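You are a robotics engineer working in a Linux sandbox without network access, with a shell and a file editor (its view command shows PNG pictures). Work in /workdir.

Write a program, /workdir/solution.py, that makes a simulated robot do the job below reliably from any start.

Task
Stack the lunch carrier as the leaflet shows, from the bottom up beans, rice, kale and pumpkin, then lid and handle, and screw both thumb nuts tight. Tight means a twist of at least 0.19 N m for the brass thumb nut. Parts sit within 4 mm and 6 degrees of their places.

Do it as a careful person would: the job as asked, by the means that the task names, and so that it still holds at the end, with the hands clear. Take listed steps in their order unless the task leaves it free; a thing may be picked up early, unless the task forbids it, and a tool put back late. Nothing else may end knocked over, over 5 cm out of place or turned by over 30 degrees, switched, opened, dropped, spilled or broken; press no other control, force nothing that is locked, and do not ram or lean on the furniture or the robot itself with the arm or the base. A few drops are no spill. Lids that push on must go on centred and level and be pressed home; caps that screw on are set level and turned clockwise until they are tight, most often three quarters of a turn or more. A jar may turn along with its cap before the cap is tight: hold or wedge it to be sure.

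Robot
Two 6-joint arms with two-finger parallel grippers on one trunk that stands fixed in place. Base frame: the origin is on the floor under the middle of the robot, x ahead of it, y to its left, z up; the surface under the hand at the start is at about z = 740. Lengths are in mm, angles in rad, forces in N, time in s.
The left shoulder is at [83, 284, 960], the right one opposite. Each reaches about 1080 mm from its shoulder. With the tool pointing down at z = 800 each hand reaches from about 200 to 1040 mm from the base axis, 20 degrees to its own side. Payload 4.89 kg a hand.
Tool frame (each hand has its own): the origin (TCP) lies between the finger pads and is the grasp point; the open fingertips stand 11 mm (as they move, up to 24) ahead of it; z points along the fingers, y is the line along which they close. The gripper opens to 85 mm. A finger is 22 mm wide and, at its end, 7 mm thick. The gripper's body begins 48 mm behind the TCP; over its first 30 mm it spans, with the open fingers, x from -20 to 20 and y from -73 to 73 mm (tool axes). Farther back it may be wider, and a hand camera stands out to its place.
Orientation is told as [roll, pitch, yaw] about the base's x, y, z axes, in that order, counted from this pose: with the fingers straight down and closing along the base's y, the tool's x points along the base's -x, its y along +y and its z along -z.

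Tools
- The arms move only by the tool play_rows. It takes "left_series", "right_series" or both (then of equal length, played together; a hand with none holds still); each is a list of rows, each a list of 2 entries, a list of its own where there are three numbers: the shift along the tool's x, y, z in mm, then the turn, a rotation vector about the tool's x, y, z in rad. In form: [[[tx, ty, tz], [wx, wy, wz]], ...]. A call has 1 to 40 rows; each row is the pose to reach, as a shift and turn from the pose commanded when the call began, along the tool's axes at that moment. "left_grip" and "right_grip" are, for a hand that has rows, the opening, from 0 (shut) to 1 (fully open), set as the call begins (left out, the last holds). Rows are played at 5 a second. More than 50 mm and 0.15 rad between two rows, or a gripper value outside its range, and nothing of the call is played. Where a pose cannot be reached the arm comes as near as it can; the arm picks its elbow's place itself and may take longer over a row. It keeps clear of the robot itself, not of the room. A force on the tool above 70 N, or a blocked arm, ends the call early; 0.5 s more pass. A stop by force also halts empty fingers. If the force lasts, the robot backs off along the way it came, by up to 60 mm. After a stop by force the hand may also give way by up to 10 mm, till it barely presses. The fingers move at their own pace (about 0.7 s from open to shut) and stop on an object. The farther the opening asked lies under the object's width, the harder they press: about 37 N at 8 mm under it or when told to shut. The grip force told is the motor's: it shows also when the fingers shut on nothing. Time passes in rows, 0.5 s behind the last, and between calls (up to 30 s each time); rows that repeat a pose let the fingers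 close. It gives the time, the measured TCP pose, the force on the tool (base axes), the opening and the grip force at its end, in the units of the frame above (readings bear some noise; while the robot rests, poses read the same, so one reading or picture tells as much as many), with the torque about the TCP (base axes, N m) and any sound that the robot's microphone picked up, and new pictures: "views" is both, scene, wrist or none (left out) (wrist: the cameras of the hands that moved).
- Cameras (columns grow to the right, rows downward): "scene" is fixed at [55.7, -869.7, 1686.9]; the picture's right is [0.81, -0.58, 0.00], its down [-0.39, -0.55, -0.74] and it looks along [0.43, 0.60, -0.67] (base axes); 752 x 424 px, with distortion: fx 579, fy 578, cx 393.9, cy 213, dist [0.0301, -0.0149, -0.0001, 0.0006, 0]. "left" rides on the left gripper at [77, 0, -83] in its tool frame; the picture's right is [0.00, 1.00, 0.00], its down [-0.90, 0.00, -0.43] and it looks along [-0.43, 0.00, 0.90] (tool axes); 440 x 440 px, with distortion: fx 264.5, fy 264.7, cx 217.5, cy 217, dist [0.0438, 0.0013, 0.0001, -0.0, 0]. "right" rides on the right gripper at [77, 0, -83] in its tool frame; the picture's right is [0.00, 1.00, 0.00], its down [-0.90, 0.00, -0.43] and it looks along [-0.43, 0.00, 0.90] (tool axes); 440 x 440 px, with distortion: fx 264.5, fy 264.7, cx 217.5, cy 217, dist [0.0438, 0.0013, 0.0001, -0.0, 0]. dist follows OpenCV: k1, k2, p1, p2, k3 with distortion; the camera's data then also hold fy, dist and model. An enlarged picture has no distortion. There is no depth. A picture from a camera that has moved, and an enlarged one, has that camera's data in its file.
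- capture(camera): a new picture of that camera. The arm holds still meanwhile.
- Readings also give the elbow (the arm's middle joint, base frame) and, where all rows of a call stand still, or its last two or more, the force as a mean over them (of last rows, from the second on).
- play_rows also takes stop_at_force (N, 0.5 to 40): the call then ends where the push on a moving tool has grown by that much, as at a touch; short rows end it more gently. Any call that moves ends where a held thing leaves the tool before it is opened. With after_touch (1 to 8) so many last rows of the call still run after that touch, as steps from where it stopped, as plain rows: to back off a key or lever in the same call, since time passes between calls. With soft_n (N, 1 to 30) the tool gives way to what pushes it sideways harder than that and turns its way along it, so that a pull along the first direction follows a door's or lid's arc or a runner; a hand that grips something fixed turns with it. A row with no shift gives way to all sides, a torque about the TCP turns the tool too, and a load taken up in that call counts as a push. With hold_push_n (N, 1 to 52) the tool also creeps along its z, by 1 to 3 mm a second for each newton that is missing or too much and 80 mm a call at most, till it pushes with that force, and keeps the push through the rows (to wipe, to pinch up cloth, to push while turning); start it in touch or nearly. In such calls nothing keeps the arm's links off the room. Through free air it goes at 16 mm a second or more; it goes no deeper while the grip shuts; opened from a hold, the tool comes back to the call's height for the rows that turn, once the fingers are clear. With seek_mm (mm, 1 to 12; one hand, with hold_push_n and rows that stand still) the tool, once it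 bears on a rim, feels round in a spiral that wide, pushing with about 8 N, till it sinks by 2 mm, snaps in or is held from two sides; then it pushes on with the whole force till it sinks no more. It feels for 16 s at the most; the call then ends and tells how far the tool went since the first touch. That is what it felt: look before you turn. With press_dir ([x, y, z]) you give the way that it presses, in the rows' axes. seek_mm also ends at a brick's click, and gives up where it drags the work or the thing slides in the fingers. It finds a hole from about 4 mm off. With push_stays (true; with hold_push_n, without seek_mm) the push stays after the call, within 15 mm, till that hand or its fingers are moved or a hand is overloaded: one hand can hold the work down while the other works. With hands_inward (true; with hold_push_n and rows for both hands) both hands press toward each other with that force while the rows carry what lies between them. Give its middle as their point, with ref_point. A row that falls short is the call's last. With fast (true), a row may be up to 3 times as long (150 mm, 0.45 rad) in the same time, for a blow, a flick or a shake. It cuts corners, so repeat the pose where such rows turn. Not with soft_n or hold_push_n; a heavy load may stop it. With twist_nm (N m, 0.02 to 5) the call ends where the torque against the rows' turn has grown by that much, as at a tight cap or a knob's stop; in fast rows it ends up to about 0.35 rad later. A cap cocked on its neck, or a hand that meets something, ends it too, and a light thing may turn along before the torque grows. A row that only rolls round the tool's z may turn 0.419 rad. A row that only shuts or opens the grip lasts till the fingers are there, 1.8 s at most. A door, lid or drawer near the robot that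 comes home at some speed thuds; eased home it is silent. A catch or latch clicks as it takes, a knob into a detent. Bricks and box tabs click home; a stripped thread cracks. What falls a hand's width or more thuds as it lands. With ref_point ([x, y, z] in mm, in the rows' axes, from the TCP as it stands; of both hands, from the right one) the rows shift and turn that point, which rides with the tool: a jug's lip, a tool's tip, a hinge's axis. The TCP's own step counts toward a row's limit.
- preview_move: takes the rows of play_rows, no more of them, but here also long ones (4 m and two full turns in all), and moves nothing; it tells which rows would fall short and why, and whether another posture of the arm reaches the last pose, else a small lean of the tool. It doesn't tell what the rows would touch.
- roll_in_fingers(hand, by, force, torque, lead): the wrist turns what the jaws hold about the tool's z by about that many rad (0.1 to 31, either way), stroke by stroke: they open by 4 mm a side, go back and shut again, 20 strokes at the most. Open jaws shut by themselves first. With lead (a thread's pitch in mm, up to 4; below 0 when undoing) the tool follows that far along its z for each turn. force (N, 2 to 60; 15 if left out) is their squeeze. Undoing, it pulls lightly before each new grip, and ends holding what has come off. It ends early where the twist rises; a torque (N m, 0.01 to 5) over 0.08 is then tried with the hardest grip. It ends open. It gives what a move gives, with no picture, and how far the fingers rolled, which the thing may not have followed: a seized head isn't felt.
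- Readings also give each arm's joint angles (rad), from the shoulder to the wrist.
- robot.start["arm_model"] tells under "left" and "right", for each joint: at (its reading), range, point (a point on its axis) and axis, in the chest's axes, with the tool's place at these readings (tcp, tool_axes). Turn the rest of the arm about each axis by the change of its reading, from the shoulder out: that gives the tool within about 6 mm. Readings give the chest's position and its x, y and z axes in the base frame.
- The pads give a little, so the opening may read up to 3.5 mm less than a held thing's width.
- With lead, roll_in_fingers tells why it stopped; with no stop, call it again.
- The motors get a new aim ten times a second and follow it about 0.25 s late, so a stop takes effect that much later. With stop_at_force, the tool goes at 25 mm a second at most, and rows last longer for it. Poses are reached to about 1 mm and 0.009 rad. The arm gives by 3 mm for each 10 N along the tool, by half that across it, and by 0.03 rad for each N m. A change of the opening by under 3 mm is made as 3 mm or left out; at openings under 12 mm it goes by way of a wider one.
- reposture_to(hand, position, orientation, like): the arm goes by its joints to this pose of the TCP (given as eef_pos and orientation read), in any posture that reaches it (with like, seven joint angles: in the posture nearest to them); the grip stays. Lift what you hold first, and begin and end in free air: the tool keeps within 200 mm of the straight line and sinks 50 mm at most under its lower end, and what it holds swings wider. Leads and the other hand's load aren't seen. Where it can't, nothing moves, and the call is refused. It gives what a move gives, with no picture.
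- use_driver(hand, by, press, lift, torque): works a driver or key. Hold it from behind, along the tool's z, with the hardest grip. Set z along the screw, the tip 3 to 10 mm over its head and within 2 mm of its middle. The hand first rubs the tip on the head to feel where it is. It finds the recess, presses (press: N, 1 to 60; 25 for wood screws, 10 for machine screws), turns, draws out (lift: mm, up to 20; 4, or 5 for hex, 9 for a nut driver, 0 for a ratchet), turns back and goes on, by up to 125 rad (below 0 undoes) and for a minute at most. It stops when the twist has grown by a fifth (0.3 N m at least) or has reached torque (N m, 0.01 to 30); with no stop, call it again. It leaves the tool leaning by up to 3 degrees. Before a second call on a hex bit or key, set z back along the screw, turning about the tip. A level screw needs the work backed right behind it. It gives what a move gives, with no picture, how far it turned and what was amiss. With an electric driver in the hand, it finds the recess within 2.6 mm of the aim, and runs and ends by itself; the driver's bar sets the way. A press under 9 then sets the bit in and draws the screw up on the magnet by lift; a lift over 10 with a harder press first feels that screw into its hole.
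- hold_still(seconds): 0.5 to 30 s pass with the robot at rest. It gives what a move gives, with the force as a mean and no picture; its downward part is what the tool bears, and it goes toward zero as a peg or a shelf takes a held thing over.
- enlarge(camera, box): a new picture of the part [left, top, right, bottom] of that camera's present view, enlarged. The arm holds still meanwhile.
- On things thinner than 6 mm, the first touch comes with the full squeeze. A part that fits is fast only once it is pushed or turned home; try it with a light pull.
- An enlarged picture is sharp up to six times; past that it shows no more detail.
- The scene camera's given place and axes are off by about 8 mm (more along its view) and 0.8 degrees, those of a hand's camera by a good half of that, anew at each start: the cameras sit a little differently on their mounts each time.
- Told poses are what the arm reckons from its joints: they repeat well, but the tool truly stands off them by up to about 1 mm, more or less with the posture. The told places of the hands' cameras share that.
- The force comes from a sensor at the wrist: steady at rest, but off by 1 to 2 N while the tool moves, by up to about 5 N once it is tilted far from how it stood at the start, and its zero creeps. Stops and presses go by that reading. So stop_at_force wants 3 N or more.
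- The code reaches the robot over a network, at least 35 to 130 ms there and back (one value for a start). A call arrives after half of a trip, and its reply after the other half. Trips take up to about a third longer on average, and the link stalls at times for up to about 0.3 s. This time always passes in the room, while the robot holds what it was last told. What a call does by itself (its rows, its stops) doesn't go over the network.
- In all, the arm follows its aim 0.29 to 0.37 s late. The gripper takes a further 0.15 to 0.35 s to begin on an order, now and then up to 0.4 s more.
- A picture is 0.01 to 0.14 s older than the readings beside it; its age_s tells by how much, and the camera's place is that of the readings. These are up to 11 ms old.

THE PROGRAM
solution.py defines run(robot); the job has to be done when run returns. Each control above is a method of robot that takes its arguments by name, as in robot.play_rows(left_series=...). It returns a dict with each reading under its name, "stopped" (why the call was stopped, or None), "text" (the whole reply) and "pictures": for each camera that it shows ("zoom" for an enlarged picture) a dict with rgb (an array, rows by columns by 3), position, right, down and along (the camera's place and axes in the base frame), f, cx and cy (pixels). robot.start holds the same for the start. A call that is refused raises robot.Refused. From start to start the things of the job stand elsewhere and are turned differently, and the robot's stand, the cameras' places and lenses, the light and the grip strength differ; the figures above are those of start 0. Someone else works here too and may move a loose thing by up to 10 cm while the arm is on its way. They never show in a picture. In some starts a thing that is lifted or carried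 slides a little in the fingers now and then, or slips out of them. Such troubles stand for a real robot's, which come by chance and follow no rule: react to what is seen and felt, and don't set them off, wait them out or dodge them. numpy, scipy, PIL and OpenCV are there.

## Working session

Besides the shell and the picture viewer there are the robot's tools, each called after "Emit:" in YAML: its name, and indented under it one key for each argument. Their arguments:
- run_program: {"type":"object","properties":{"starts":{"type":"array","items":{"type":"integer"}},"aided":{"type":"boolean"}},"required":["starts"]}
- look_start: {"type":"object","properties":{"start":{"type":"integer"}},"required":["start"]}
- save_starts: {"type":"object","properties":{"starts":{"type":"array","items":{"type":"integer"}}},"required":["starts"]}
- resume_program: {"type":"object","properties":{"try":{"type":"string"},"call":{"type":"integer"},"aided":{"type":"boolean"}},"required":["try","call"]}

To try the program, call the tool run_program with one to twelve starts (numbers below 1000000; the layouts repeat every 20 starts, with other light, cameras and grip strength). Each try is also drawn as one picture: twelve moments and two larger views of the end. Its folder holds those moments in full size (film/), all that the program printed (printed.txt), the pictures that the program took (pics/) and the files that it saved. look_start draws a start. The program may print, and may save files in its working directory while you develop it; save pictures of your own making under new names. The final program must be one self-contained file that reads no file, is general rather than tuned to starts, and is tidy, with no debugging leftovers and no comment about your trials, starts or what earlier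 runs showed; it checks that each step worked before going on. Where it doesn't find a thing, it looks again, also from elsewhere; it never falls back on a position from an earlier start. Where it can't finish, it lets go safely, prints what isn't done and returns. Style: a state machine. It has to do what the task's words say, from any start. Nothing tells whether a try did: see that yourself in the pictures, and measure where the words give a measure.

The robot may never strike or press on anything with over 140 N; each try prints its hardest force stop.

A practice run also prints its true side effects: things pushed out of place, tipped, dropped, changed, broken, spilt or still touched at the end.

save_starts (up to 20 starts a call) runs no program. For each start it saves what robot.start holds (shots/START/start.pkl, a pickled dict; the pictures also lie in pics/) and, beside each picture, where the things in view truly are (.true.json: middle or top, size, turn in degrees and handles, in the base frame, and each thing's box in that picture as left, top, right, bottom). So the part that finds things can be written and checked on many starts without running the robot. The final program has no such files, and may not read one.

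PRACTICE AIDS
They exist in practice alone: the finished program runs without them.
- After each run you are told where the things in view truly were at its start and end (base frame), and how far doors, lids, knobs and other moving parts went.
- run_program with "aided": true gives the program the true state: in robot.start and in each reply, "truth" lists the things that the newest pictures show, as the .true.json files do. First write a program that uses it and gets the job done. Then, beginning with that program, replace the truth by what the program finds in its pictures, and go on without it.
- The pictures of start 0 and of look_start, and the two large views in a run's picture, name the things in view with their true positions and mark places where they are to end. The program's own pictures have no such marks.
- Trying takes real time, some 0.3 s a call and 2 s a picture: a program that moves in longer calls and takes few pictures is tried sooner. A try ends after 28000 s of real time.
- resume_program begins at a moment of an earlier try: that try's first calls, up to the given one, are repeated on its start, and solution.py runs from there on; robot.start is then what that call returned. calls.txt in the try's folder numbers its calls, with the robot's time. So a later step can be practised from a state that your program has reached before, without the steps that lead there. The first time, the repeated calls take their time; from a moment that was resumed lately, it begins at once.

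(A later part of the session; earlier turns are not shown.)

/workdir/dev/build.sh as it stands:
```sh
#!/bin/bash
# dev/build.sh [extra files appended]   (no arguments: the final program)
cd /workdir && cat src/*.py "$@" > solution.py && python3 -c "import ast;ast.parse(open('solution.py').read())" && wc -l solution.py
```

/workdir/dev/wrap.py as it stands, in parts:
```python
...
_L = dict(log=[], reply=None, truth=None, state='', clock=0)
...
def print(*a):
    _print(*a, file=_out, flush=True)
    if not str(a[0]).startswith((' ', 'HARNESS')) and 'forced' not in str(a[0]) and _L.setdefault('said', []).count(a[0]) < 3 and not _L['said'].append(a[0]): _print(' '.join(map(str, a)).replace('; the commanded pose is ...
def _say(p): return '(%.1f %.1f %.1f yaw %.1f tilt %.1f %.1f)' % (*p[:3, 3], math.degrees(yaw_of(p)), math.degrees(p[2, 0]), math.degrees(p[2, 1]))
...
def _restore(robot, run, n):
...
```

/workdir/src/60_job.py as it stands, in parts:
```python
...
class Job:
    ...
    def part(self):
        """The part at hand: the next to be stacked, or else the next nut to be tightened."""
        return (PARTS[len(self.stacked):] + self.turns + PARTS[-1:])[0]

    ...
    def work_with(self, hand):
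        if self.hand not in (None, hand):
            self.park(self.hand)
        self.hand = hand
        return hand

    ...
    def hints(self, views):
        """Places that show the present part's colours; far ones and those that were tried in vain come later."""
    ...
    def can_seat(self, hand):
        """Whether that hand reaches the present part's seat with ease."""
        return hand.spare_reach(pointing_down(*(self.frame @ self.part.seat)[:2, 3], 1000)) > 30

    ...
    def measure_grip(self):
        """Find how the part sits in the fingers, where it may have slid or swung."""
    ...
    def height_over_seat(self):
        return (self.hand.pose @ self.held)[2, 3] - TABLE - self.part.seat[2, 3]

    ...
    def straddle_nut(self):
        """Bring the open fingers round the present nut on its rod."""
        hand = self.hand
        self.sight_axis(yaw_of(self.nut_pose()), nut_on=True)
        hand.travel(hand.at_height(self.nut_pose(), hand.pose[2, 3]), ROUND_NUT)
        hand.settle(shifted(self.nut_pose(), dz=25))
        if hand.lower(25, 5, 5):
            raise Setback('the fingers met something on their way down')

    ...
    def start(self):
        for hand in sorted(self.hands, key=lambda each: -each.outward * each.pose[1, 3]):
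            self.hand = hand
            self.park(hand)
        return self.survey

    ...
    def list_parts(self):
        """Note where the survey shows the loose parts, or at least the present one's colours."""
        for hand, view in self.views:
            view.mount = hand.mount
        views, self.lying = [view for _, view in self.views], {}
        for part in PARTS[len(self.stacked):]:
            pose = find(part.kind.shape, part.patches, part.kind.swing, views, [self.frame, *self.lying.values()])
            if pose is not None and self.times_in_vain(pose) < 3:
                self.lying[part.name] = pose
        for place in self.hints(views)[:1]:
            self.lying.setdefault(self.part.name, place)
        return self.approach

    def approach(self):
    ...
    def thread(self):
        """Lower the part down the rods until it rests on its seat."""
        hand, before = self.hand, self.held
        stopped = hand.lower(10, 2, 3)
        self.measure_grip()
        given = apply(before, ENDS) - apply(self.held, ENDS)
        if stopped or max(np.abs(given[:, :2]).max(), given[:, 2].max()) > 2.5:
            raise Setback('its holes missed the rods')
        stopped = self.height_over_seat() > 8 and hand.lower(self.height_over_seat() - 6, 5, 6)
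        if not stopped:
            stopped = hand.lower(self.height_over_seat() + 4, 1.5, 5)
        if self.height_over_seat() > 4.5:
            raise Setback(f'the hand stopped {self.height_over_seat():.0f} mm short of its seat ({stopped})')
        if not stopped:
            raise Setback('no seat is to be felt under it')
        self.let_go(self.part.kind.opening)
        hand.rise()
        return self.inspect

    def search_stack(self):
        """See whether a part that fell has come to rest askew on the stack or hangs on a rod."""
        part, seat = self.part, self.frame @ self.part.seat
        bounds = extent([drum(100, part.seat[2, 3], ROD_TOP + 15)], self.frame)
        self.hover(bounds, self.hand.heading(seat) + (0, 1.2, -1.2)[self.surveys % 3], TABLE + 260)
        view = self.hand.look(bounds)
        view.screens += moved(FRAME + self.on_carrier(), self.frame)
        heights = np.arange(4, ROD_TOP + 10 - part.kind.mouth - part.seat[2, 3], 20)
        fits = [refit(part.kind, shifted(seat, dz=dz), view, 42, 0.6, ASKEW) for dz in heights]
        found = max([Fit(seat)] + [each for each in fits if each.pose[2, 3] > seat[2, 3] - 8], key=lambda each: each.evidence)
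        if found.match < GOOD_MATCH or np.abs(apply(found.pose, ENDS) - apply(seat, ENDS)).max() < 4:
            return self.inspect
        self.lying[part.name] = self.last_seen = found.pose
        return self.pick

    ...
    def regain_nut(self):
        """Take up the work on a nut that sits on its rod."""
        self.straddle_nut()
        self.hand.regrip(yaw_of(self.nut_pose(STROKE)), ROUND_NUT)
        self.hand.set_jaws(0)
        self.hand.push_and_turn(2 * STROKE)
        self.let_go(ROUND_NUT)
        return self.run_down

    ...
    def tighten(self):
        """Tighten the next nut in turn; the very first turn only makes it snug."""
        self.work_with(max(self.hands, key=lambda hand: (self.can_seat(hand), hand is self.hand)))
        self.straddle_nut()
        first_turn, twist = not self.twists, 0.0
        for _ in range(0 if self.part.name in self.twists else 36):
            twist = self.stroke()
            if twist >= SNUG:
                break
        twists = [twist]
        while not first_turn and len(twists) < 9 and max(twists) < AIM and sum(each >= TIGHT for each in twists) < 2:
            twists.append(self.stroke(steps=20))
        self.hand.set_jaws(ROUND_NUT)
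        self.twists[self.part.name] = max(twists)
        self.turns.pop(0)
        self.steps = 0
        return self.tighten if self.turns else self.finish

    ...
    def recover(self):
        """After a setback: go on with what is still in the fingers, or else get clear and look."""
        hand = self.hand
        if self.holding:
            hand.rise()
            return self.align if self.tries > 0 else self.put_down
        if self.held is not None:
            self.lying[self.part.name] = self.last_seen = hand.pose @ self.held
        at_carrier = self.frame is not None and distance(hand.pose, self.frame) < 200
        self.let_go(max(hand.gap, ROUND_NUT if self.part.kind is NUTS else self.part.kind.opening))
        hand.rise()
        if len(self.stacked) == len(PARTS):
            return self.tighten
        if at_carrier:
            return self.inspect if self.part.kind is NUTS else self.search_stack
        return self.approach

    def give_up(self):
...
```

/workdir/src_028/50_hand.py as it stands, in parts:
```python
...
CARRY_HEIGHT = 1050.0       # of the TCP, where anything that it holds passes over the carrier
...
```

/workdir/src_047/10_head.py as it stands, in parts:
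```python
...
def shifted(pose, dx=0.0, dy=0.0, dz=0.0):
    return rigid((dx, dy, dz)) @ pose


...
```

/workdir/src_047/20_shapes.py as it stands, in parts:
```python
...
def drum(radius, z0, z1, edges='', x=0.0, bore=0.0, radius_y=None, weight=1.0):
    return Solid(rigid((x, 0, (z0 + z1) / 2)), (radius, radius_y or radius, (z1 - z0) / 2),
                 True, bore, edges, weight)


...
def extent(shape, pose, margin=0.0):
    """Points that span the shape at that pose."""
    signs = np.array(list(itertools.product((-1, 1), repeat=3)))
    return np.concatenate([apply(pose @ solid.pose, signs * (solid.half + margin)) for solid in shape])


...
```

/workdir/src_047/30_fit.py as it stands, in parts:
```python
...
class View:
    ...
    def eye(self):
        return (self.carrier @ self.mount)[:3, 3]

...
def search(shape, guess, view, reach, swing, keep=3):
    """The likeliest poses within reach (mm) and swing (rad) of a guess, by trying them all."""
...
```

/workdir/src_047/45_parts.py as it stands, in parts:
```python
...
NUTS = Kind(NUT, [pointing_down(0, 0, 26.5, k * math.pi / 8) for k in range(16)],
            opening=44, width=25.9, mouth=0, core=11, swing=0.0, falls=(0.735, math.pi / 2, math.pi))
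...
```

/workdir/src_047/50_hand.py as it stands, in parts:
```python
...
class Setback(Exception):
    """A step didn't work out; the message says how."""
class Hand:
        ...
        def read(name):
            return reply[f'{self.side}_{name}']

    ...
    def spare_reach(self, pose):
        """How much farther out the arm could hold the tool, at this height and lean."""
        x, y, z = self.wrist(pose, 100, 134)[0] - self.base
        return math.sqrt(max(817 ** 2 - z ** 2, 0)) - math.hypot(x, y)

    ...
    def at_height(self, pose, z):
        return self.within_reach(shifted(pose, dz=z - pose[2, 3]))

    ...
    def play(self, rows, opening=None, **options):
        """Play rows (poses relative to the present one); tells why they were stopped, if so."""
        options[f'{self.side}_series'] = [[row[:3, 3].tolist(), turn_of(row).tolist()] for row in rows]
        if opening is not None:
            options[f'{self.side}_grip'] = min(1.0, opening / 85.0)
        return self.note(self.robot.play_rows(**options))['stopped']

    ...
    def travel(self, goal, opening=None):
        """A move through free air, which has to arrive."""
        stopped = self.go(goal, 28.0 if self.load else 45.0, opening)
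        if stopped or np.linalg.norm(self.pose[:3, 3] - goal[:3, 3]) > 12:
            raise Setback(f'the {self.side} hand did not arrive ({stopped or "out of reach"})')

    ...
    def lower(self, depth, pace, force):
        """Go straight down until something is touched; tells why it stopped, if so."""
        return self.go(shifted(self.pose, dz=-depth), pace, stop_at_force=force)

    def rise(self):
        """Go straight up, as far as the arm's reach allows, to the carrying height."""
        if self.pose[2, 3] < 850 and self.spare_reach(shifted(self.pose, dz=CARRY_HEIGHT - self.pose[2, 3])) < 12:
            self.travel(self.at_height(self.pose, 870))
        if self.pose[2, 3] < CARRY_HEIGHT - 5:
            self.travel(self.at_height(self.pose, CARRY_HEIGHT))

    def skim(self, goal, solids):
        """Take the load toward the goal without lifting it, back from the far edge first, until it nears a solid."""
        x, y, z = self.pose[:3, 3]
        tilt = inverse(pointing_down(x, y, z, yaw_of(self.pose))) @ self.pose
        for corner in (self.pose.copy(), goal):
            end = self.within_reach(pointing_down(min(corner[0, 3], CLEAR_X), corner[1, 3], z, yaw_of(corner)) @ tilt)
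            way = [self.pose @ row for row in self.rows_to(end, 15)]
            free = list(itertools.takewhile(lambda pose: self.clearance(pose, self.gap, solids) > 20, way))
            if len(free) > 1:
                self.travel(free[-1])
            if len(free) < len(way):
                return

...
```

Emit:
run_program:
  starts: [60,61,62,63,64,65,66,67,68,69]
  aided: true

```text
start 60: the program ran to its end; ended at 982 s after 563 calls; force stops 0; side effects: none; picture: runs/048_start60/film.png
truly, at the start (base frame, mm): lunch carrier frame middle [512.0, 243.0, 834.0], turned -148.0 degrees; blue bean tin middle [677.0, -142.0, 761.0], turned -80.0 degrees; red rice tin middle [597.0, 492.0, 761.0], turned 95.0 degrees; yellow kale tin middle [484.0, -184.0, 761.0], turned -96.0 degrees; green pumpkin tin middle [748.0, 305.0, 761.0], turned -166.0 degrees; lunch carrier lid middle [733.0, 120.0, 758.0], turned -66.0 degrees; lunch carrier handle middle [613.0, -348.0, 774.0], turned 86.0 degrees; brass thumb nut middle [761.0, 420.0, 748.0], turned -148.0 degrees; brass thumb nut middle [530.0, 55.0, 748.0], turned 22.0 degrees
truly, at the end (base frame, mm): lunch carrier frame middle [511.0, 242.0, 834.0], turned -148.0 degrees; blue bean tin middle [511.0, 243.0, 773.0], turned -148.0 degrees; red rice tin middle [512.0, 242.0, 809.0], turned 32.0 degrees; yellow kale tin middle [511.0, 243.0, 845.0], turned -148.0 degrees; green pumpkin tin middle [511.0, 243.0, 880.0], turned -148.0 degrees; lunch carrier lid middle [512.0, 243.0, 913.0], turned -148.0 degrees; lunch carrier handle middle [511.0, 242.0, 944.0], turned -147.0 degrees; brass thumb nut middle [570.0, 279.0, 926.0], turned -164.0 degrees; brass thumb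 nut middle [453.0, 206.0, 926.0], turned -33.0 degrees
The first nut bears 0.28 N m.
The second nut bears 0.26 N m.
end clock 981.7 calls 563 pictures 106

start 61: the program ran to its end; ended at 994 s after 558 calls; force stops 0; side effects: none; picture: runs/048_start61/film.png
truly, at the start (base frame, mm): lunch carrier frame middle [503.0, 3.0, 834.0], turned -87.0 degrees; blue bean tin middle [714.0, -241.0, 761.0], turned -104.0 degrees; red rice tin middle [461.0, 326.0, 761.0], turned -68.0 degrees; yellow kale tin middle [516.0, -222.0, 761.0], turned 135.0 degrees; green pumpkin tin middle [619.0, 215.0, 761.0], turned -102.0 degrees; lunch carrier lid middle [726.0, 11.0, 758.0], turned -86.0 degrees; lunch carrier handle middle [683.0, -468.0, 774.0], turned -39.0 degrees; brass thumb nut middle [779.0, 236.0, 748.0], turned 124.0 degrees; brass thumb nut middle [773.0, 303.0, 748.0], turned 47.0 degrees; lunch carrier leaflet middle [914.0, -48.0, 873.0], turned -90.0 degrees
truly, at the end (base frame, mm): lunch carrier frame middle [502.0, 2.0, 834.0], turned -90.0 degrees; blue bean tin middle [502.0, 1.0, 773.0], turned -90.0 degrees; red rice tin middle [502.0, 2.0, 809.0], turned -90.0 degrees; yellow kale tin middle [502.0, 3.0, 845.0], turned -90.0 degrees; green pumpkin tin middle [502.0, 2.0, 880.0], turned 90.0 degrees; lunch carrier lid middle [502.0, 2.0, 913.0], turned -90.0 degrees; lunch carrier handle middle [502.0, 3.0, 944.0], turned -90.0 degrees; brass thumb nut middle [502.0, -67.0, 926.0], turned 26.0 degrees; brass thumb nut middle [502.0, 71.0, 926.0], turned -103.0 degrees
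The first nut bears 0.32 N m.
The second nut bears 0.26 N m.
end clock 994.0 calls 558 pictures 106

start 62: the program ran to its end; ended at 1152 s after 703 calls; force stops 0; side effects: none; picture: runs/048_start62/film.png
truly, at the start (base frame, mm): lunch carrier frame middle [544.0, -45.0, 834.0], turned 114.0 degrees; blue bean tin middle [753.0, -187.0, 761.0], turned -67.0 degrees; red rice tin middle [630.0, 212.0, 761.0], turned 165.0 degrees; yellow kale tin middle [554.0, -306.0, 761.0], turned 173.0 degrees; green pumpkin tin middle [908.0, 320.0, 761.0], turned 169.0 degrees; lunch carrier lid middle [758.0, 36.0, 758.0], turned 102.0 degrees; lunch carrier handle middle [921.0, -368.0, 774.0], turned 72.0 degrees; brass thumb nut middle [672.0, 350.0, 748.0], turned 170.0 degrees; brass thumb nut middle [755.0, 306.0, 748.0], turned 2.0 degrees; lunch carrier leaflet middle [995.0, -32.0, 873.0], turned -87.0 degrees
truly, at the end (base frame, mm): lunch carrier frame middle [543.0, -43.0, 834.0], turned 109.0 degrees; blue bean tin middle [545.0, -43.0, 773.0], turned 109.0 degrees; red rice tin middle [544.0, -43.0, 809.0], turned 109.0 degrees; yellow kale tin middle [544.0, -42.0, 845.0], turned -71.0 degrees; green pumpkin tin middle [543.0, -43.0, 880.0], turned 109.0 degrees; lunch carrier lid middle [544.0, -43.0, 913.0], turned 109.0 degrees; lunch carrier handle middle [543.0, -42.0, 944.0], turned 109.0 degrees; brass thumb nut middle [520.0, 22.0, 926.0], turned 29.0 degrees; brass thumb nut middle [566.0, -108.0, 926.0], turned -130.0 degrees
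bean tin: the right hand did not arrive (stopped in row 6 (right hand): the held thing left the tool)
The first nut bears 0.25 N m.
The second nut bears 0.27 N m.
end clock 1152.0 calls 703 pictures 109

start 63: the program ran to its end; ended at 1046 s after 580 calls; force stops 0; side effects: none; picture: runs/048_start63/film.png
truly, at the start (base frame, mm): lunch carrier frame middle [573.0, -57.0, 834.0], turned 174.0 degrees; blue bean tin middle [781.0, -365.0, 761.0], turned 175.0 degrees; red rice tin middle [588.0, 205.0, 761.0], turned -61.0 degrees; yellow kale tin middle [535.0, -267.0, 761.0], turned -82.0 degrees; green pumpkin tin middle [760.0, 208.0, 761.0], turned -106.0 degrees; lunch carrier lid middle [773.0, -163.0, 758.0], turned 105.0 degrees; lunch carrier handle middle [575.0, -395.0, 774.0], turned -175.0 degrees; brass thumb nut middle [902.0, 181.0, 748.0], turned 122.0 degrees; brass thumb nut middle [643.0, 357.0, 748.0], turned -89.0 degrees
truly, at the end (base frame, mm): lunch carrier frame middle [570.0, -57.0, 834.0], turned 173.0 degrees; blue bean tin middle [571.0, -57.0, 773.0], turned 172.0 degrees; red rice tin middle [570.0, -57.0, 809.0], turned -7.0 degrees; yellow kale tin middle [571.0, -57.0, 845.0], turned -8.0 degrees; green pumpkin tin middle [570.0, -57.0, 880.0], turned 172.0 degrees; lunch carrier lid middle [570.0, -57.0, 913.0], turned 172.0 degrees; lunch carrier handle middle [569.0, -57.0, 944.0], turned -8.0 degrees; brass thumb nut middle [639.0, -66.0, 926.0], turned 65.0 degrees; brass thumb nut middle [502.0, -48.0, 926.0], turned -161.0 degrees
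The first nut bears 0.43 N m.
The second nut bears 0.29 N m.
end clock 1046.1 calls 580 pictures 106

start 64: the program ran to its end; ended at 1062 s after 602 calls; force stops 0; side effects: none; picture: runs/048_start64/film.png
truly, at the start (base frame, mm): lunch carrier frame middle [547.0, -143.0, 834.0], turned 50.0 degrees; blue bean tin middle [655.0, -432.0, 761.0], turned -81.0 degrees; red rice tin middle [725.0, 56.0, 761.0], turned -177.0 degrees; yellow kale tin middle [430.0, -379.0, 761.0], turned -60.0 degrees; green pumpkin tin middle [702.0, 319.0, 761.0], turned -23.0 degrees; lunch carrier lid middle [736.0, -107.0, 758.0], turned -75.0 degrees; lunch carrier handle middle [770.0, -310.0, 774.0], turned -101.0 degrees; brass thumb nut middle [463.0, 115.0, 748.0], turned 135.0 degrees; brass thumb nut middle [652.0, 191.0, 748.0], turned -24.0 degrees; lunch carrier leaflet middle [936.0, -277.0, 873.0], turned -88.0 degrees
truly, at the end (base frame, mm): lunch carrier frame middle [550.0, -108.0, 834.0], turned 27.0 degrees; blue bean tin middle [550.0, -107.0, 773.0], turned 27.0 degrees; red rice tin middle [550.0, -107.0, 809.0], turned -153.0 degrees; yellow kale tin middle [550.0, -107.0, 845.0], turned 27.0 degrees; green pumpkin tin middle [550.0, -108.0, 880.0], turned 27.0 degrees; lunch carrier lid middle [550.0, -108.0, 913.0], turned -153.0 degrees; lunch carrier handle middle [549.0, -108.0, 944.0], turned -153.0 degrees; brass thumb nut middle [488.0, -139.0, 926.0], turned 61.0 degrees; brass thumb nut middle [611.0, -76.0, 926.0], turned -46.0 degrees
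pumpkin tin: the hand stopped 5 mm short of its seat (stopped in row 6 (left hand): the force on the tool changed by as much as was asked; the command
The first nut bears 0.30 N m.
The second nut bears 0.26 N m.
end clock 1062.0 calls 602 pictures 113

start 65: the program ran to its end; ended at 1068 s after 591 calls; force stops 0; side effects: none; picture: runs/048_start65/film.png
truly, at the start (base frame, mm): lunch carrier frame middle [612.0, -63.0, 834.0], turned 7.0 degrees; blue bean tin middle [797.0, -357.0, 761.0], turned 115.0 degrees; red rice tin middle [567.0, 120.0, 761.0], turned 170.0 degrees; yellow kale tin middle [516.0, -224.0, 761.0], turned -13.0 degrees; green pumpkin tin middle [811.0, 152.0, 761.0], turned -71.0 degrees; lunch carrier lid middle [812.0, -143.0, 758.0], turned -108.0 degrees; lunch carrier handle middle [742.0, -561.0, 774.0], turned -144.0 degrees; brass thumb nut middle [729.0, 340.0, 748.0], turned -26.0 degrees; brass thumb nut middle [863.0, 277.0, 748.0], turned -142.0 degrees
truly, at the end (base frame, mm): lunch carrier frame middle [609.0, -64.0, 834.0], turned 5.0 degrees; blue bean tin middle [610.0, -64.0, 773.0], turned -175.0 degrees; red rice tin middle [609.0, -63.0, 809.0], turned -175.0 degrees; yellow kale tin middle [609.0, -63.0, 845.0], turned 5.0 degrees; green pumpkin tin middle [609.0, -64.0, 880.0], turned 5.0 degrees; lunch carrier lid middle [609.0, -63.0, 913.0], turned 5.0 degrees; lunch carrier handle middle [608.0, -64.0, 944.0], turned 5.0 degrees; brass thumb nut middle [678.0, -57.0, 926.0], turned -79.0 degrees; brass thumb nut middle [540.0, -70.0, 926.0], turned 156.0 degrees
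The first nut bears 0.26 N m.
The second nut bears 0.26 N m.
end clock 1067.8 calls 591 pictures 106

start 66: the program ran to its end; ended at 1039 s after 593 calls; force stops 0; side effects: none; picture: runs/048_start66/film.png
truly, at the start (base frame, mm): lunch carrier frame middle [597.0, 37.0, 834.0], turned -115.0 degrees; blue bean tin middle [807.0, -223.0, 761.0], turned 179.0 degrees; red rice tin middle [508.0, 394.0, 761.0], turned 132.0 degrees; yellow kale tin middle [520.0, -233.0, 761.0], turned 74.0 degrees; green pumpkin tin middle [763.0, 137.0, 761.0], turned -85.0 degrees; lunch carrier lid middle [783.0, -52.0, 758.0], turned -86.0 degrees; lunch carrier handle middle [900.0, -379.0, 774.0], turned -12.0 degrees; brass thumb nut middle [854.0, 124.0, 748.0], turned -138.0 degrees; brass thumb nut middle [869.0, 214.0, 748.0], turned 147.0 degrees
truly, at the end (base frame, mm): lunch carrier frame middle [597.0, 38.0, 834.0], turned -117.0 degrees; blue bean tin middle [598.0, 37.0, 773.0], turned -117.0 degrees; red rice tin middle [597.0, 38.0, 809.0], turned -118.0 degrees; yellow kale tin middle [598.0, 39.0, 845.0], turned 63.0 degrees; green pumpkin tin middle [597.0, 38.0, 880.0], turned 62.0 degrees; lunch carrier lid middle [598.0, 38.0, 913.0], turned -117.0 degrees; lunch carrier handle middle [598.0, 37.0, 944.0], turned -117.0 degrees; brass thumb nut middle [566.0, -23.0, 926.0], turned -164.0 degrees; brass thumb nut middle [629.0, 100.0, 926.0], turned -180.0 degrees
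lid: it is not where it was seen
The first nut bears 0.28 N m.
The second nut bears 0.32 N m.
end clock 1038.9 calls 593 pictures 109

start 67: the program ran to its end; ended at 1080 s after 622 calls; force stops 0; side effects: none; picture: runs/048_start67/film.png
truly, at the start (base frame, mm): lunch carrier frame middle [554.0, -51.0, 834.0], turned -10.0 degrees; blue bean tin middle [788.0, -238.0, 761.0], turned 103.0 degrees; red rice tin middle [569.0, 178.0, 761.0], turned 69.0 degrees; yellow kale tin middle [517.0, -274.0, 761.0], turned -104.0 degrees; green pumpkin tin middle [748.0, 216.0, 761.0], turned -81.0 degrees; lunch carrier lid middle [770.0, -38.0, 758.0], turned -13.0 degrees; lunch carrier handle middle [785.0, -495.0, 774.0], turned -136.0 degrees; brass thumb nut middle [777.0, 399.0, 748.0], turned -105.0 degrees; brass thumb nut middle [542.0, 360.0, 748.0], turned -47.0 degrees; lunch carrier leaflet middle [1006.0, -67.0, 873.0], turned -88.0 degrees
truly, at the end (base frame, mm): lunch carrier frame middle [551.0, -51.0, 834.0], turned -11.0 degrees; blue bean tin middle [551.0, -50.0, 773.0], turned 168.0 degrees; red rice tin middle [552.0, -49.0, 809.0], turned -12.0 degrees; yellow kale tin middle [552.0, -50.0, 844.0], turned 168.0 degrees; green pumpkin tin middle [551.0, -50.0, 880.0], turned -11.0 degrees; lunch carrier lid middle [550.0, -50.0, 913.0], turned -12.0 degrees; lunch carrier handle middle [551.0, -50.0, 944.0], turned -11.0 degrees; brass thumb nut middle [619.0, -64.0, 926.0], turned 174.0 degrees; brass thumb nut middle [484.0, -37.0, 926.0], turned -134.0 degrees
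kale tin: the hand stopped 6 mm short of its seat (stopped in row 5 (right hand): the force on the tool changed by as much as was asked; the commanded
The first nut bears 0.27 N m.
The second nut bears 0.26 N m.
end clock 1080.5 calls 622 pictures 111

start 68: the program ran to its end; ended at 1037 s after 576 calls; force stops 0; side effects: none; picture: runs/048_start68/film.png
truly, at the start (base frame, mm): lunch carrier frame middle [514.0, 16.0, 834.0], turned -127.0 degrees; blue bean tin middle [782.0, -188.0, 761.0], turned 14.0 degrees; red rice tin middle [605.0, 271.0, 761.0], turned 169.0 degrees; yellow kale tin middle [557.0, -237.0, 761.0], turned -148.0 degrees; green pumpkin tin middle [802.0, 225.0, 761.0], turned -79.0 degrees; lunch carrier lid middle [721.0, -8.0, 758.0], turned 132.0 degrees; lunch carrier handle middle [597.0, -427.0, 774.0], turned -116.0 degrees; brass thumb nut middle [854.0, 354.0, 748.0], turned -101.0 degrees; brass thumb nut middle [759.0, 400.0, 748.0], turned 87.0 degrees
truly, at the end (base frame, mm): lunch carrier frame middle [514.0, 16.0, 834.0], turned -128.0 degrees; blue bean tin middle [514.0, 17.0, 773.0], turned 52.0 degrees; red rice tin middle [515.0, 17.0, 809.0], turned -128.0 degrees; yellow kale tin middle [514.0, 16.0, 845.0], turned -129.0 degrees; green pumpkin tin middle [514.0, 16.0, 880.0], turned 52.0 degrees; lunch carrier lid middle [515.0, 16.0, 913.0], turned 52.0 degrees; lunch carrier handle middle [514.0, 15.0, 944.0], turned -128.0 degrees; brass thumb nut middle [471.0, -38.0, 926.0], turned -111.0 degrees; brass thumb nut middle [557.0, 70.0, 926.0], turned 74.0 degrees
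The first nut bears 0.33 N m.
The second nut bears 0.27 N m.
end clock 1036.6 calls 576 pictures 106

start 69: the program ran to its end; ended at 1084 s after 654 calls; force stops 0; side effects: none; picture: runs/048_start69/film.png
truly, at the start (base frame, mm): lunch carrier frame middle [518.0, 71.0, 834.0], turned -167.0 degrees; blue bean tin middle [692.0, -95.0, 761.0], turned -85.0 degrees; red rice tin middle [447.0, 224.0, 761.0], turned -1.0 degrees; yellow kale tin middle [550.0, -118.0, 761.0], turned 76.0 degrees; green pumpkin tin middle [734.0, 318.0, 761.0], turned -79.0 degrees; lunch carrier lid middle [737.0, 108.0, 758.0], turned -92.0 degrees; lunch carrier handle middle [528.0, -329.0, 774.0], turned 133.0 degrees; brass thumb nut middle [594.0, 256.0, 748.0], turned 62.0 degrees; brass thumb nut middle [510.0, 365.0, 748.0], turned -149.0 degrees
truly, at the end (base frame, mm): lunch carrier frame middle [516.0, 70.0, 834.0], turned -170.0 degrees; blue bean tin middle [517.0, 69.0, 773.0], turned -170.0 degrees; red rice tin middle [517.0, 70.0, 809.0], turned 10.0 degrees; yellow kale tin middle [517.0, 70.0, 845.0], turned 10.0 degrees; green pumpkin tin middle [516.0, 70.0, 880.0], turned 10.0 degrees; lunch carrier lid middle [516.0, 70.0, 913.0], turned -170.0 degrees; lunch carrier handle middle [515.0, 69.0, 944.0], turned -170.0 degrees; brass thumb nut middle [584.0, 82.0, 926.0], turned 8.0 degrees; brass thumb nut middle [448.0, 58.0, 926.0], turned 152.0 degrees
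kale tin: the right hand did not arrive (stopped in row 6 (right hand): the held thing left the tool)
kale tin: it is not on its seat
lid: the left hand did not arrive (stopped in row 7 (left hand): the held thing left the tool)
lid: the left hand did not arrive (stopped in row 6 (left hand): the held thing left the tool)
The first nut bears 0.27 N m.
The second nut bears 0.26 N m.
end clock 1084.1 calls 654 pictures 119
```

```bash
cd /workdir && f() { sed 's/stopped in row \([0-9]*\) ([a-z]* hand):/r\1/g; s/the force on the tool changed.*/F/' | cut -c1-170; }; awk '/pick pumpkin/{f=1} /approach lid/{f=0} f' runs/048_start64/dev.txt | f; echo; grep "carrier (" runs/048_start64/dev.txt | cut -c1-50 | tail -9; echo; awk '/pick kale/{f=1} /approach pumpkin/{f=0} f' runs/048_start67/dev.txt | f; grep "lower \[ *[0-9.]* *1.5 *5" runs/037_*/dev.txt runs/048_*/dev.txt | grep -v "force on the tool"
```

```text
   256 #149 pick pumpkin tin left
    grip left (682.8 274.9 788.0 yaw -23.5 tilt 0.0 0.0) room 53
    held (0.7 -47.6 52.2 yaw 0.8 tilt 0.4 0.5) gap 5.2 err[0.5 -0.7 0.9 0.0] m 0.99 0.95
    close 0:0.99/639
   276 #161 align pumpkin tin left
    skim to (581.8 50.6 877.4 yaw 22.9 tilt 0.2 -0.2) left 147
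    carrier (546.6 -143.0 740.0 yaw 50.3 tilt 0.0 0.0) err[-0.4 -0.0 0.0 0.3] m 0.94 0.89
    held (4.0 -47.5 55.5 yaw 4.4 tilt 0.2 0.5) gap 4.8 err[-0.4 -0.6 0.4 -0.2] m 0.95
   300 #175 thread pumpkin tin left
    lower [10  2  3] z 950.3 F [-0.6  0.9 -1.4] 
    held (3.6 -47.9 55.9 yaw 4.3 tilt -0.8 1.3) gap 4.8 err[-0.3 0.1 -0.1 0.2] m 0.92
    lower [27.9  5.   6. ] z 923.0 F [-0.1  0.3 -1.4] 
    lower [10.7  1.5  5. ] z 921.4 F [ 0.1  0.4 -1.5] r6 F
pumpkin tin: the hand stopped 5 mm short of its seat (r6 F
   306 #179 recover pumpkin tin left
   308 #180 align pumpkin tin left
    skim to (563.5 -194.1 1004.9 yaw -125.2 tilt 0.0 -0.1) left 66
    carrier (550.4 -107.1 740.0 yaw 27.3 tilt 0.0 0.0) err[-0.6 0.9 0.0 0.3] m 0.34 0.94 0.94
    carrier (550.9 -108.6 740.0 yaw 27.3 tilt 0.0 0.0) err[-0.1 -0.6 0.0 0.3] m 0.92 0.87
    held (7.3 -47.2 56.3 yaw 8.0 tilt 0.0 0.8) gap 4.1 err[-0.4 0.7 1.3 0.5] m 0.97
   333 #197 thread pumpkin tin left
    lower [10  2  3] z 951.2 F [-0.3  0.3 -2. ] 
    held (7.3 -47.3 56.4 yaw 8.0 tilt 0.1 0.8) gap 4.1 err[-0.3 0.2 -0.0 0.0] m 0.96
    lower [29.  5.  6.] z 921.8 F [-0.1  0.  -1.9] 
    lower [9.5 1.5 5. ] z 916.1 F [-0.6  0.4 -1.3] r9 F
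   344 #203 inspect pumpkin tin left
     m 0.66 0.95 0.97

    carrier (550.9 -108.7 740.0 yaw 27.3 tilt 0.0 
    carrier (550.8 -108.1 740.0 yaw 27.3 tilt 0.0 
    carrier (551.3 -109.1 740.0 yaw 27.9 tilt 0.0 
    carrier (551.2 -110.6 740.0 yaw 27.0 tilt 0.0 
    carrier (550.7 -109.3 740.0 yaw 27.4 tilt 0.0 
    carrier (549.8 -108.8 740.0 yaw 28.5 tilt 0.0 
    carrier (550.9 -107.8 740.0 yaw 27.2 tilt 0.0 
    carrier (549.7 -108.3 740.0 yaw 28.6 tilt 0.0 
    carrier (550.1 -108.6 740.0 yaw 27.1 tilt 0.0 

   198 #114 pick kale tin right
    grip right (470.9 -261.7 788.0 yaw 76.1 tilt 0.0 0.0) room 151
    held (0.4 47.3 47.6 yaw -0.8 tilt -0.0 -0.1) gap 5.2 err[0.0 0.7 0.9 -0.3] m 0.97 0.98
    close 0:0.97/611
   220 #126 align kale tin right
    skim to (517.6 -187.3 877.5 yaw 32.4 tilt -0.4 -0.3) left 88
    carrier (554.7 -51.1 740.0 yaw -10.4 tilt -0.0 0.0) err[0.7 -0.1 0.0 -0.4] m 0.88 0.87
    held (0.3 47.3 47.7 yaw -0.7 tilt -0.2 -0.2) gap 5.2 err[0.6 0.2 1.4 -0.1] m 0.98
   236 #139 thread kale tin right
    lower [10  2  3] z 942.7 F [-0.1  0.7 -1.4] 
    held (0.4 47.3 47.5 yaw -0.8 tilt -0.1 -0.4) gap 5.2 err[1.0 -0.7 1.3 -0.0] m 0.97
    lower [65.3  5.   6. ] z 877.8 F [0.1 1.1 0. ] 
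    lower [10.4  1.5  5. ] z 877.8 F [0.1 0.6 1.4] r5 F
kale tin: the hand stopped 6 mm short of its seat (r5 F
   244 #143 recover kale tin right
   246 #144 align kale tin right
    carrier (554.7 -51.0 740.0 yaw -10.3 tilt -0.0 0.0) err[0.7 -0.0 0.0 -0.3] m 0.88 0.87
    held (1.2 47.5 53.3 yaw -1.6 tilt -0.0 -0.9) gap 5.2 err[0.2 0.4 1.1 0.4] m 0.96
   258 #155 thread kale tin right
    lower [10  2  3] z 948.7 F [ 0.1  0.7 -1.6] 
    held (1.2 47.5 53.3 yaw -1.6 tilt -0.1 -1.0) gap 5.2 err[1.0 0.3 0.4 0.4] m 0.97
    lower [65.4  5.   6. ] z 883.2 F [-0.2  0.5 -1.2] 
    lower [9.9 1.5 5. ] z 878.0 F [ 0.1  0.1 -1.4] r9 F
   270 #161 inspect kale tin right
     m 0.56 0.86 0.96
runs/037_start54/dev.txt:    lower [101.5   5.    6. ] z 841.9 F [-0.2  0.3 -2. ] 
runs/037_start56/dev.txt:    lower [9.8 1.5 5. ] z 975.3 F [-1.7  0.2  3.9] 
runs/048_start60/dev.txt:    lower [101.5   5.    6. ] z 841.1 F [-0.1  0.7 -1.1] 
```

```bash
cd /workdir && cat > dev/e4.py <<'E'
import re,glob,sys
for f in sorted(sum((glob.glob(f'/workdir/runs/{r}_*/dev.txt') for r in sys.argv[1:]),[])):
    L=open(f).read().split('\n'); out=[]; pz=None; name=''
    for l in L:
        m=re.search(r' thread (\w+)',l)
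        if m: name=m.group(1)[0]
        m=re.match(r'    lower \[ *([\d.]+) +([\d.]+) +([\d.]+) *\] z ([\d.]+)',l)
        if m:
            d,p,fo,z=map(float,m.groups())
            if p==1.5 and fo==5 and d<20: out.append('%s%.1f'%(name,z-(pz-(d-int(f.split('/')[3][:3]>'048' and 7 or 4)))))
            pz=z
    print(f.split('/')[3],' '.join(out))
E
sed -i "s/int(f.split('\/')\[3\]\[:3\]>'048' and 7 or 4)/(7 if f.split('\/')[3][:3]>'048' else 4)/" dev/e4.py; python3 dev/e4.py 037 048
cat > dev/t5.py <<'E'

def _show(s, label):
    rep = _L['reply']; t = s.robot.r.capture(camera=s.side).get('truth') or []
    fr = [x for x in t if 'frame' in x['name'] or x['centre'][2] > 830]
    txt = [l for l in rep['text'].split('\n') if 'first touch' in l]
    print(' P', label, _say(s.pose), 'F', s.force, 'h %.1f' % _L['job'].height_over_seat(), [(x['centre'], x['yaw'], x['tilt']) for x in fr], rep['stopped'], txt, rep['clock'])
def _run(robot):
    n = 179 if robot.start['clock'] > 290 else 143
    job, name = _restore(robot, '048_start64' if n == 179 else '048_start67', n)
    hand = job.hand; _show(hand, 'touch')
    for _ in range(2):
        hand.play([np.eye(4)] * 3, hold_push_n=4, seek_mm=2); _show(hand, 'seek')
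        job.measure_grip(); _show(hand, 'measured')
E
dev/build.sh dev/wrap.py dev/t5.py
```

```text
037_start54 b-0.7 r1.0 k-0.5 p0.8 l-1.3 h-0.7
037_start55 b-1.0 r1.2 k-0.4 p-0.6 l-1.1 h-1.2
037_start56 b-0.7 r-0.2 k-0.7 p-0.8 l-1.0 h-0.9
037_start57 b-0.7 r-0.3 k-0.5 p0.0 l-0.6 h-0.5
037_start58 b-0.8 r-0.1 k0.4 p0.1 l-0.3 h-0.7
037_start59 b0.2 r2.6 k0.5 p-0.5 l0.2 h0.3
048_start60 b0.4 r1.1 k0.5 p0.6 l0.3 h0.7
048_start61 b0.2 r1.1 k0.2 p0.4 l0.7 h-0.2
048_start62 b-0.6 r-0.6 k-0.3 p-0.8 l-0.9 h-0.5
048_start63 b1.3 r0.7 k1.7 p0.8 l0.8 h1.1
048_start64 b1.1 r1.2 k1.5 p5.1 p-0.2 l0.6 h0.8
048_start65 b-0.6 r0.4 k-0.1 p0.2 l-0.6 h-0.6
048_start66 b-0.2 r1.1 k0.5 p0.9 l-0.1 h0.0
048_start67 b0.9 r0.5 k6.4 k0.7 p1.1 l0.7 h0.3
048_start68 b0.7 r0.7 k0.4 p0.7 l0.3 h-0.2
048_start69 b-0.4 r-1.0 k0.2 p-0.7 l-1.1 h-0.2
1472 solution.py
```

Emit:
resume_program:
  try: "048_start64"
  call: 179
  aided: true

```text
start 64: the program ran to its end; ended at 325 s after 6 calls; force stops 0; side effects: carrier pumpkin is still touched; picture: runs/049_start64/film.png
truly, at the start (base frame, mm): lunch carrier frame middle [547.0, -143.0, 834.0], turned 50.0 degrees; blue bean tin middle [655.0, -432.0, 761.0], turned -81.0 degrees; red rice tin middle [725.0, 56.0, 761.0], turned -177.0 degrees; yellow kale tin middle [430.0, -379.0, 761.0], turned -60.0 degrees; green pumpkin tin middle [702.0, 319.0, 761.0], turned -23.0 degrees; lunch carrier lid middle [736.0, -107.0, 758.0], turned -75.0 degrees; lunch carrier handle middle [770.0, -310.0, 774.0], turned -101.0 degrees; brass thumb nut middle [463.0, 115.0, 748.0], turned 135.0 degrees; brass thumb nut middle [652.0, 191.0, 748.0], turned -24.0 degrees; lunch carrier leaflet middle [936.0, -277.0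, 873.0], turned -88.0 degrees
truly, at the end (base frame, mm): lunch carrier frame middle [551.0, -108.0, 834.0], turned 27.0 degrees; blue bean tin middle [551.0, -107.0, 773.0], turned 27.0 degrees; red rice tin middle [551.0, -108.0, 809.0], turned -153.0 degrees; yellow kale tin middle [550.0, -108.0, 845.0], turned 27.0 degrees; green pumpkin tin middle [547.0, -145.0, 887.0], turned -131.0 degrees; lunch carrier lid middle [736.0, -107.0, 758.0], turned -75.0 degrees; lunch carrier handle middle [770.0, -310.0, 774.0], turned -101.0 degrees
Traceback (most recent call last):
  File "solution.py", line 1456, in run
    try: _run(_Robot(robot))
         ~~~~^^^^^^^^^^^^^^^
  File "solution.py", line 1472, in _run
    job.measure_grip(); _show(hand, 'measured')
                        ~~~~~^^^^^^^^^^^^^^^^^^
  File "solution.py", line 1465, in _show
    print(' P', label, _say(s.pose), 'F', s.force, 'h %.1f' % _L['job'].height_over_seat(), [(x['centre'], x['yaw'], x['tilt']) for x in fr], rep['stopped'], txt, rep['clock'])
                                                                                                                                                                   ~~~^^^^^^^^^
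KeyError: 'clock'

end clock 324.6 calls 3 pictures 1
```

Emit:
resume_program:
  try: "048_start67"
  call: 143
  aided: true

```text
start 67: the program ran to its end; ended at 253 s after 6 calls; force stops 0; side effects: carrier kale is still touched; picture: runs/050_start67/film.png
truly, at the start (base frame, mm): lunch carrier frame middle [554.0, -51.0, 834.0], turned -10.0 degrees; blue bean tin middle [788.0, -238.0, 761.0], turned 103.0 degrees; red rice tin middle [569.0, 178.0, 761.0], turned 69.0 degrees; yellow kale tin middle [517.0, -274.0, 761.0], turned -104.0 degrees; green pumpkin tin middle [748.0, 216.0, 761.0], turned -81.0 degrees; lunch carrier lid middle [770.0, -38.0, 758.0], turned -13.0 degrees; lunch carrier handle middle [785.0, -495.0, 774.0], turned -136.0 degrees; brass thumb nut middle [777.0, 399.0, 748.0], turned -105.0 degrees; brass thumb nut middle [542.0, 360.0, 748.0], turned -47.0 degrees; lunch carrier leaflet middle [1006.0, -67.0, 873.0], turned -88.0 degrees
truly, at the end (base frame, mm): lunch carrier frame middle [553.0, -51.0, 834.0], turned -10.0 degrees; blue bean tin middle [553.0, -51.0, 773.0], turned 169.0 degrees; red rice tin middle [553.0, -51.0, 809.0], turned -10.0 degrees; yellow kale tin middle [552.0, -52.0, 845.0], turned 170.0 degrees; green pumpkin tin middle [748.0, 216.0, 761.0], turned -81.0 degrees; lunch carrier lid middle [770.0, -38.0, 758.0], turned -13.0 degrees; lunch carrier handle middle [785.0, -495.0, 774.0], turned -136.0 degrees; brass thumb nut middle [777.0, 399.0, 748.0], turned -105.0 degrees; brass thumb nut middle [542.0, 360.0, 748.0], turned -47.0 degrees; lunch carrier leaflet middle [1006.0, -67.0, 873.0], turned -88.0 degrees
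Traceback (most recent call last):
  File "solution.py", line 1456, in run
    try: _run(_Robot(robot))
         ~~~~^^^^^^^^^^^^^^^
  File "solution.py", line 1472, in _run
    job.measure_grip(); _show(hand, 'measured')
                        ~~~~~^^^^^^^^^^^^^^^^^^
  File "solution.py", line 1465, in _show
    print(' P', label, _say(s.pose), 'F', s.force, 'h %.1f' % _L['job'].height_over_seat(), [(x['centre'], x['yaw'], x['tilt']) for x in fr], rep['stopped'], txt, rep['clock'])
                                                                                                                                                                   ~~~^^^^^^^^^
KeyError: 'clock'

end clock 253.0 calls 3 pictures 1
```

```bash
cd /workdir && cat runs/049*/dev.txt runs/050*/dev.txt | grep " P \|held" | sed 's/\[//g; s/\]//g; s/  */ /g; s/\.0,//g; s/; the commanded pose is now the measured one//' | cut -c1-380
```

```text
 P touch (507.5 -115.3 921.5 yaw -125.6 tilt -0.2 0.8) F -0.1 0.2 -1.7 h 5.2 (551 -108 834 27 0), (551 -107 845 27 0), (546 -143 887 -130 0) None 307.1
 P seek (508.3 -117.4 921.1 yaw -126.5 tilt -0.0 0.7) F 0.8 1.2 2.8 h 4.7 (551 -108 834 27 0), (550 -108 845 27 0), (547 -145 887 -131 0) None 'the left tool went since the first touch: 1 -2.1, -0.1' 324.6
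 held (3.9 -47.4 55.2 yaw 4.4 tilt -0.0 0.5) gap 4.8 err-0.1 -0.6 0.1 0.1 m 0.95
 P touch (563.4 -4.8 877.7 yaw -11.0 tilt -0.4 -0.5) F -0.1 0.2 0.7 h 6.2 (554 -51 834 -10 0), (554 -52 845 171 0), (1006 -67 873 -88 0) None 244.9
 STOP stopped in row 3 (right hand): it sank and bears again, or is held from two sides
 P seek (562.8 -5.3 877.9 yaw -12.2 tilt -0.3 -0.4) F 1.5 1.7 -1.3 h 6.4 (553 -51 834 -10 0), (552 -52 845 170 0), (1006 -67 873 -88 0) stopped in row 3 (right hand): it sank and bears again, or is held from two sides 'the right tool went since the first touch: -0.6, -0.6, 0.0' 253.0
 held (1.2 47.3 52.8 yaw -1.8 tilt -0.2 -0.6) gap 5.2 err1.3 0.7 0.8 -0.3 m 0.91
```

```bash
cd /workdir && python3 - <<'E'
p='src/60_job.py'; s=open(p).read()
def rep(a,b):
    global s
    assert s.count(a)==1,(a,s.count(a)); s=s.replace(a,b)
rep("""            stopped = hand.lower(self.height_over_seat() + 4, 1.5, 5)
""","""            stopped = hand.lower(self.height_over_seat() + 7, 1.5, 5)
        if self.height_over_seat() > 3:
            self.measure_grip()
""")
rep("""            raise Setback(f'the hand stopped {self.height_over_seat():.0f} mm short of its seat ({stopped})')
""","""            raise Setback(f'it stops {self.height_over_seat():.0f} mm short of its seat')
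""")
rep("""        for place in self.hints(views)[:1]:
            self.lying.setdefault(self.part.name, place)
        return self.approach
""","""        lost = self.last_seen is not None and self.part.name not in self.lying
        for place in self.hints(views)[:1]:
            self.lying.setdefault(self.part.name, place)
        return self.search_stack if lost else self.approach
""")
rep("""        part, seat = self.part, self.frame @ self.part.seat
        bounds = extent([drum(100""","""        part, seat = self.part, self.frame @ self.part.seat
        if part.kind is NUTS:
            return self.inspect
        bounds = extent([drum(100""")
rep("""        if at_carrier:
            return self.inspect if self.part.kind is NUTS else self.search_stack
        return self.approach
""","""        return self.search_stack if at_carrier else self.approach
""")
rep("""        self.work_with(max(self.hands, key=lambda hand: (self.can_seat(hand), hand is self.hand)))
        self.straddle_nut()
""","""        self.straddle_nut()
""")
rep('''        """Bring the open fingers round the present nut on its rod."""
        hand = self.hand
''','''        """Bring the open fingers round the present nut on its rod."""
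        hand = self.work_with(max(self.hands, key=lambda each: (self.can_seat(each), each is self.hand)))
''')
open(p,'w').write(s)
p='src/50_hand.py'; s=open(p).read()
a=s.index('    def rise(self):'); b=s.index('    def skim(')
s=s[:a]+'''    def rise(self):
        """Go up to the carrying height, straight up for as long as the arm's reach allows."""
        start, way = self.pose, CARRY_HEIGHT - self.pose[2, 3]
        stages = 1 if self.spare_reach(shifted(start, dz=way)) > 12 else math.ceil(way / 70)
        for stage in range(stages if way > 5 else 0):
            self.travel(self.at_height(start, start[2, 3] + way * (stage + 1) / stages))

'''+s[b:]
open(p,'w').write(s)
E
for r in runs/048_*; do python3 - $r <<'E'
import re,sys
L=open(sys.argv[1]+'/dev.txt').read().split('\n'); st='';o={}
for l in L:
    m=re.match(r' +\d+ #\d+ (\w+) ',l)
    if m: st=m.group(1)
    if ' m ' in l:
        v=[float(x) for x in l.split(' m ')[-1].split()]
        if st=='inspect' and l.startswith('     m') and len(v)==3: o.setdefault('inspC',[]).append(max(v[:2])); o.setdefault('inspP',[]).append(v[2])
        elif 'carrier' in l and len(v)==2: o.setdefault(st+'C',[]).append(v[0]); o.setdefault(st+'R',[]).append(v[1])
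        elif 'held' in l: o.setdefault('held',[]).append(v[-1] if len(v)<3 else max(v))
    m=re.search(r'close \d+:([\d.]+)',l)
    if m: o.setdefault('close',[]).append(float(m.group(1)))
    m=re.search(r'room (-?\d+)',l)
    if m: o.setdefault('room',[]).append(float(m.group(1)))
print(sys.argv[1][-2:],' '.join('%s %.2f'%(k,min(v)) for k,v in o.items()), 'short' , sum('short' in l for l in L))
E
done; grep -h "strokes" runs/048_start62/dev.txt | tail -4 | cut -c1-330; grep -h "strokes" runs/048_*/dev.txt | awk '{print $NF}' | cut -c1-2 | uniq | tr '\n' ' '
```

```text
60 room 39.00 held 0.85 close 0.91 alignC 0.82 alignR 0.67 inspC 0.85 inspP 0.84 tightenC 0.82 tightenR 0.74 short 0
61 room 29.00 held 0.86 close 0.86 alignC 0.87 alignR 0.81 inspC 0.89 inspP 0.89 tightenC 0.84 tightenR 0.76 short 0
62 room 61.00 held 0.80 close 0.88 alignC 0.85 alignR 0.78 inspC 0.90 inspP 0.88 tightenC 0.80 tightenR 0.74 short 0
63 room 76.00 held 0.83 close 0.86 alignC 0.89 alignR 0.82 inspC 0.84 inspP 0.80 tightenC 0.82 tightenR 0.77 short 0
64 room 29.00 held 0.81 close 0.91 alignC 0.81 alignR 0.75 inspC 0.80 inspP 0.86 tightenC 0.79 tightenR 0.75 short 1
65 room 47.00 held 0.81 close 0.82 alignC 0.86 alignR 0.76 inspC 0.85 inspP 0.87 tightenC 0.77 tightenR 0.74 short 0
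66 room 17.00 held 0.85 close 0.88 alignC 0.81 alignR 0.72 inspC 0.84 inspP 0.87 tightenC 0.81 tightenR 0.79 short 0
67 room 59.00 held 0.83 close 0.82 alignC 0.78 alignR 0.65 inspC 0.75 inspP 0.85 tightenC 0.81 tightenR 0.76 short 1
68 room 48.00 held 0.85 close 0.88 alignC 0.90 alignR 0.82 inspC 0.90 inspP 0.87 tightenC 0.86 tightenR 0.76 short 0
69 room 31.00 held 0.84 close 0.85 alignC 0.81 alignR 0.72 inspC 0.86 inspP 0.48 tightenC 0.84 tightenR 0.76 short 0
    strokes . 0.02/4 . . 0.08/1 5 6 5 5 4 6 6 6 8 5 6 6 6 6 7 7 8 8 8 9 S0.09/1 1 8 8 8 9 10 9 10 11 11 11 11 12 12 13 14 13 14 14 17 S0.15/1 3 10 16 16 16 16 18 18 19 19 19 18 20 19 19 19 23 20 21 23 S0.25/1 0 15 18 21 21 23 21 18 12 8 5 3 -4 10 26 17 14 14 12 8 S0.25/1 grip 19.8
    strokes 6 10 13 13 16 18 16 16 19 20 19 18 23 22 19 21 16 14 13 7 S0.23/4 15 12 7 5 6 19 23 24 25 26 S0.26/1 grip 19.9
    strokes 12 9 5 -3 11 24 18 17 15 12 8 5 0 10 24 19 15 12 9 5 S0.25/3 13 8 6 1 11 22 20 18 14 11 8 4 -1 13 24 20 16 13 11 7 S0.23/1 grip 20.0
    strokes 18 27 18 16 10 9 8 4 1 15 14 22 17 14 12 8 0 1 10 12 S0.23/3 5 16 22 19 17 13 10 8 5 6 18 26 29 S0.27/1 grip 20.0
28 29 28 29 42 43 42 20 19 20 19 20 42 43 42 43 42 32 33 32 37 38 37 38 37 38 22 23 22 36 35 36 35 26 25 26 25 
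```

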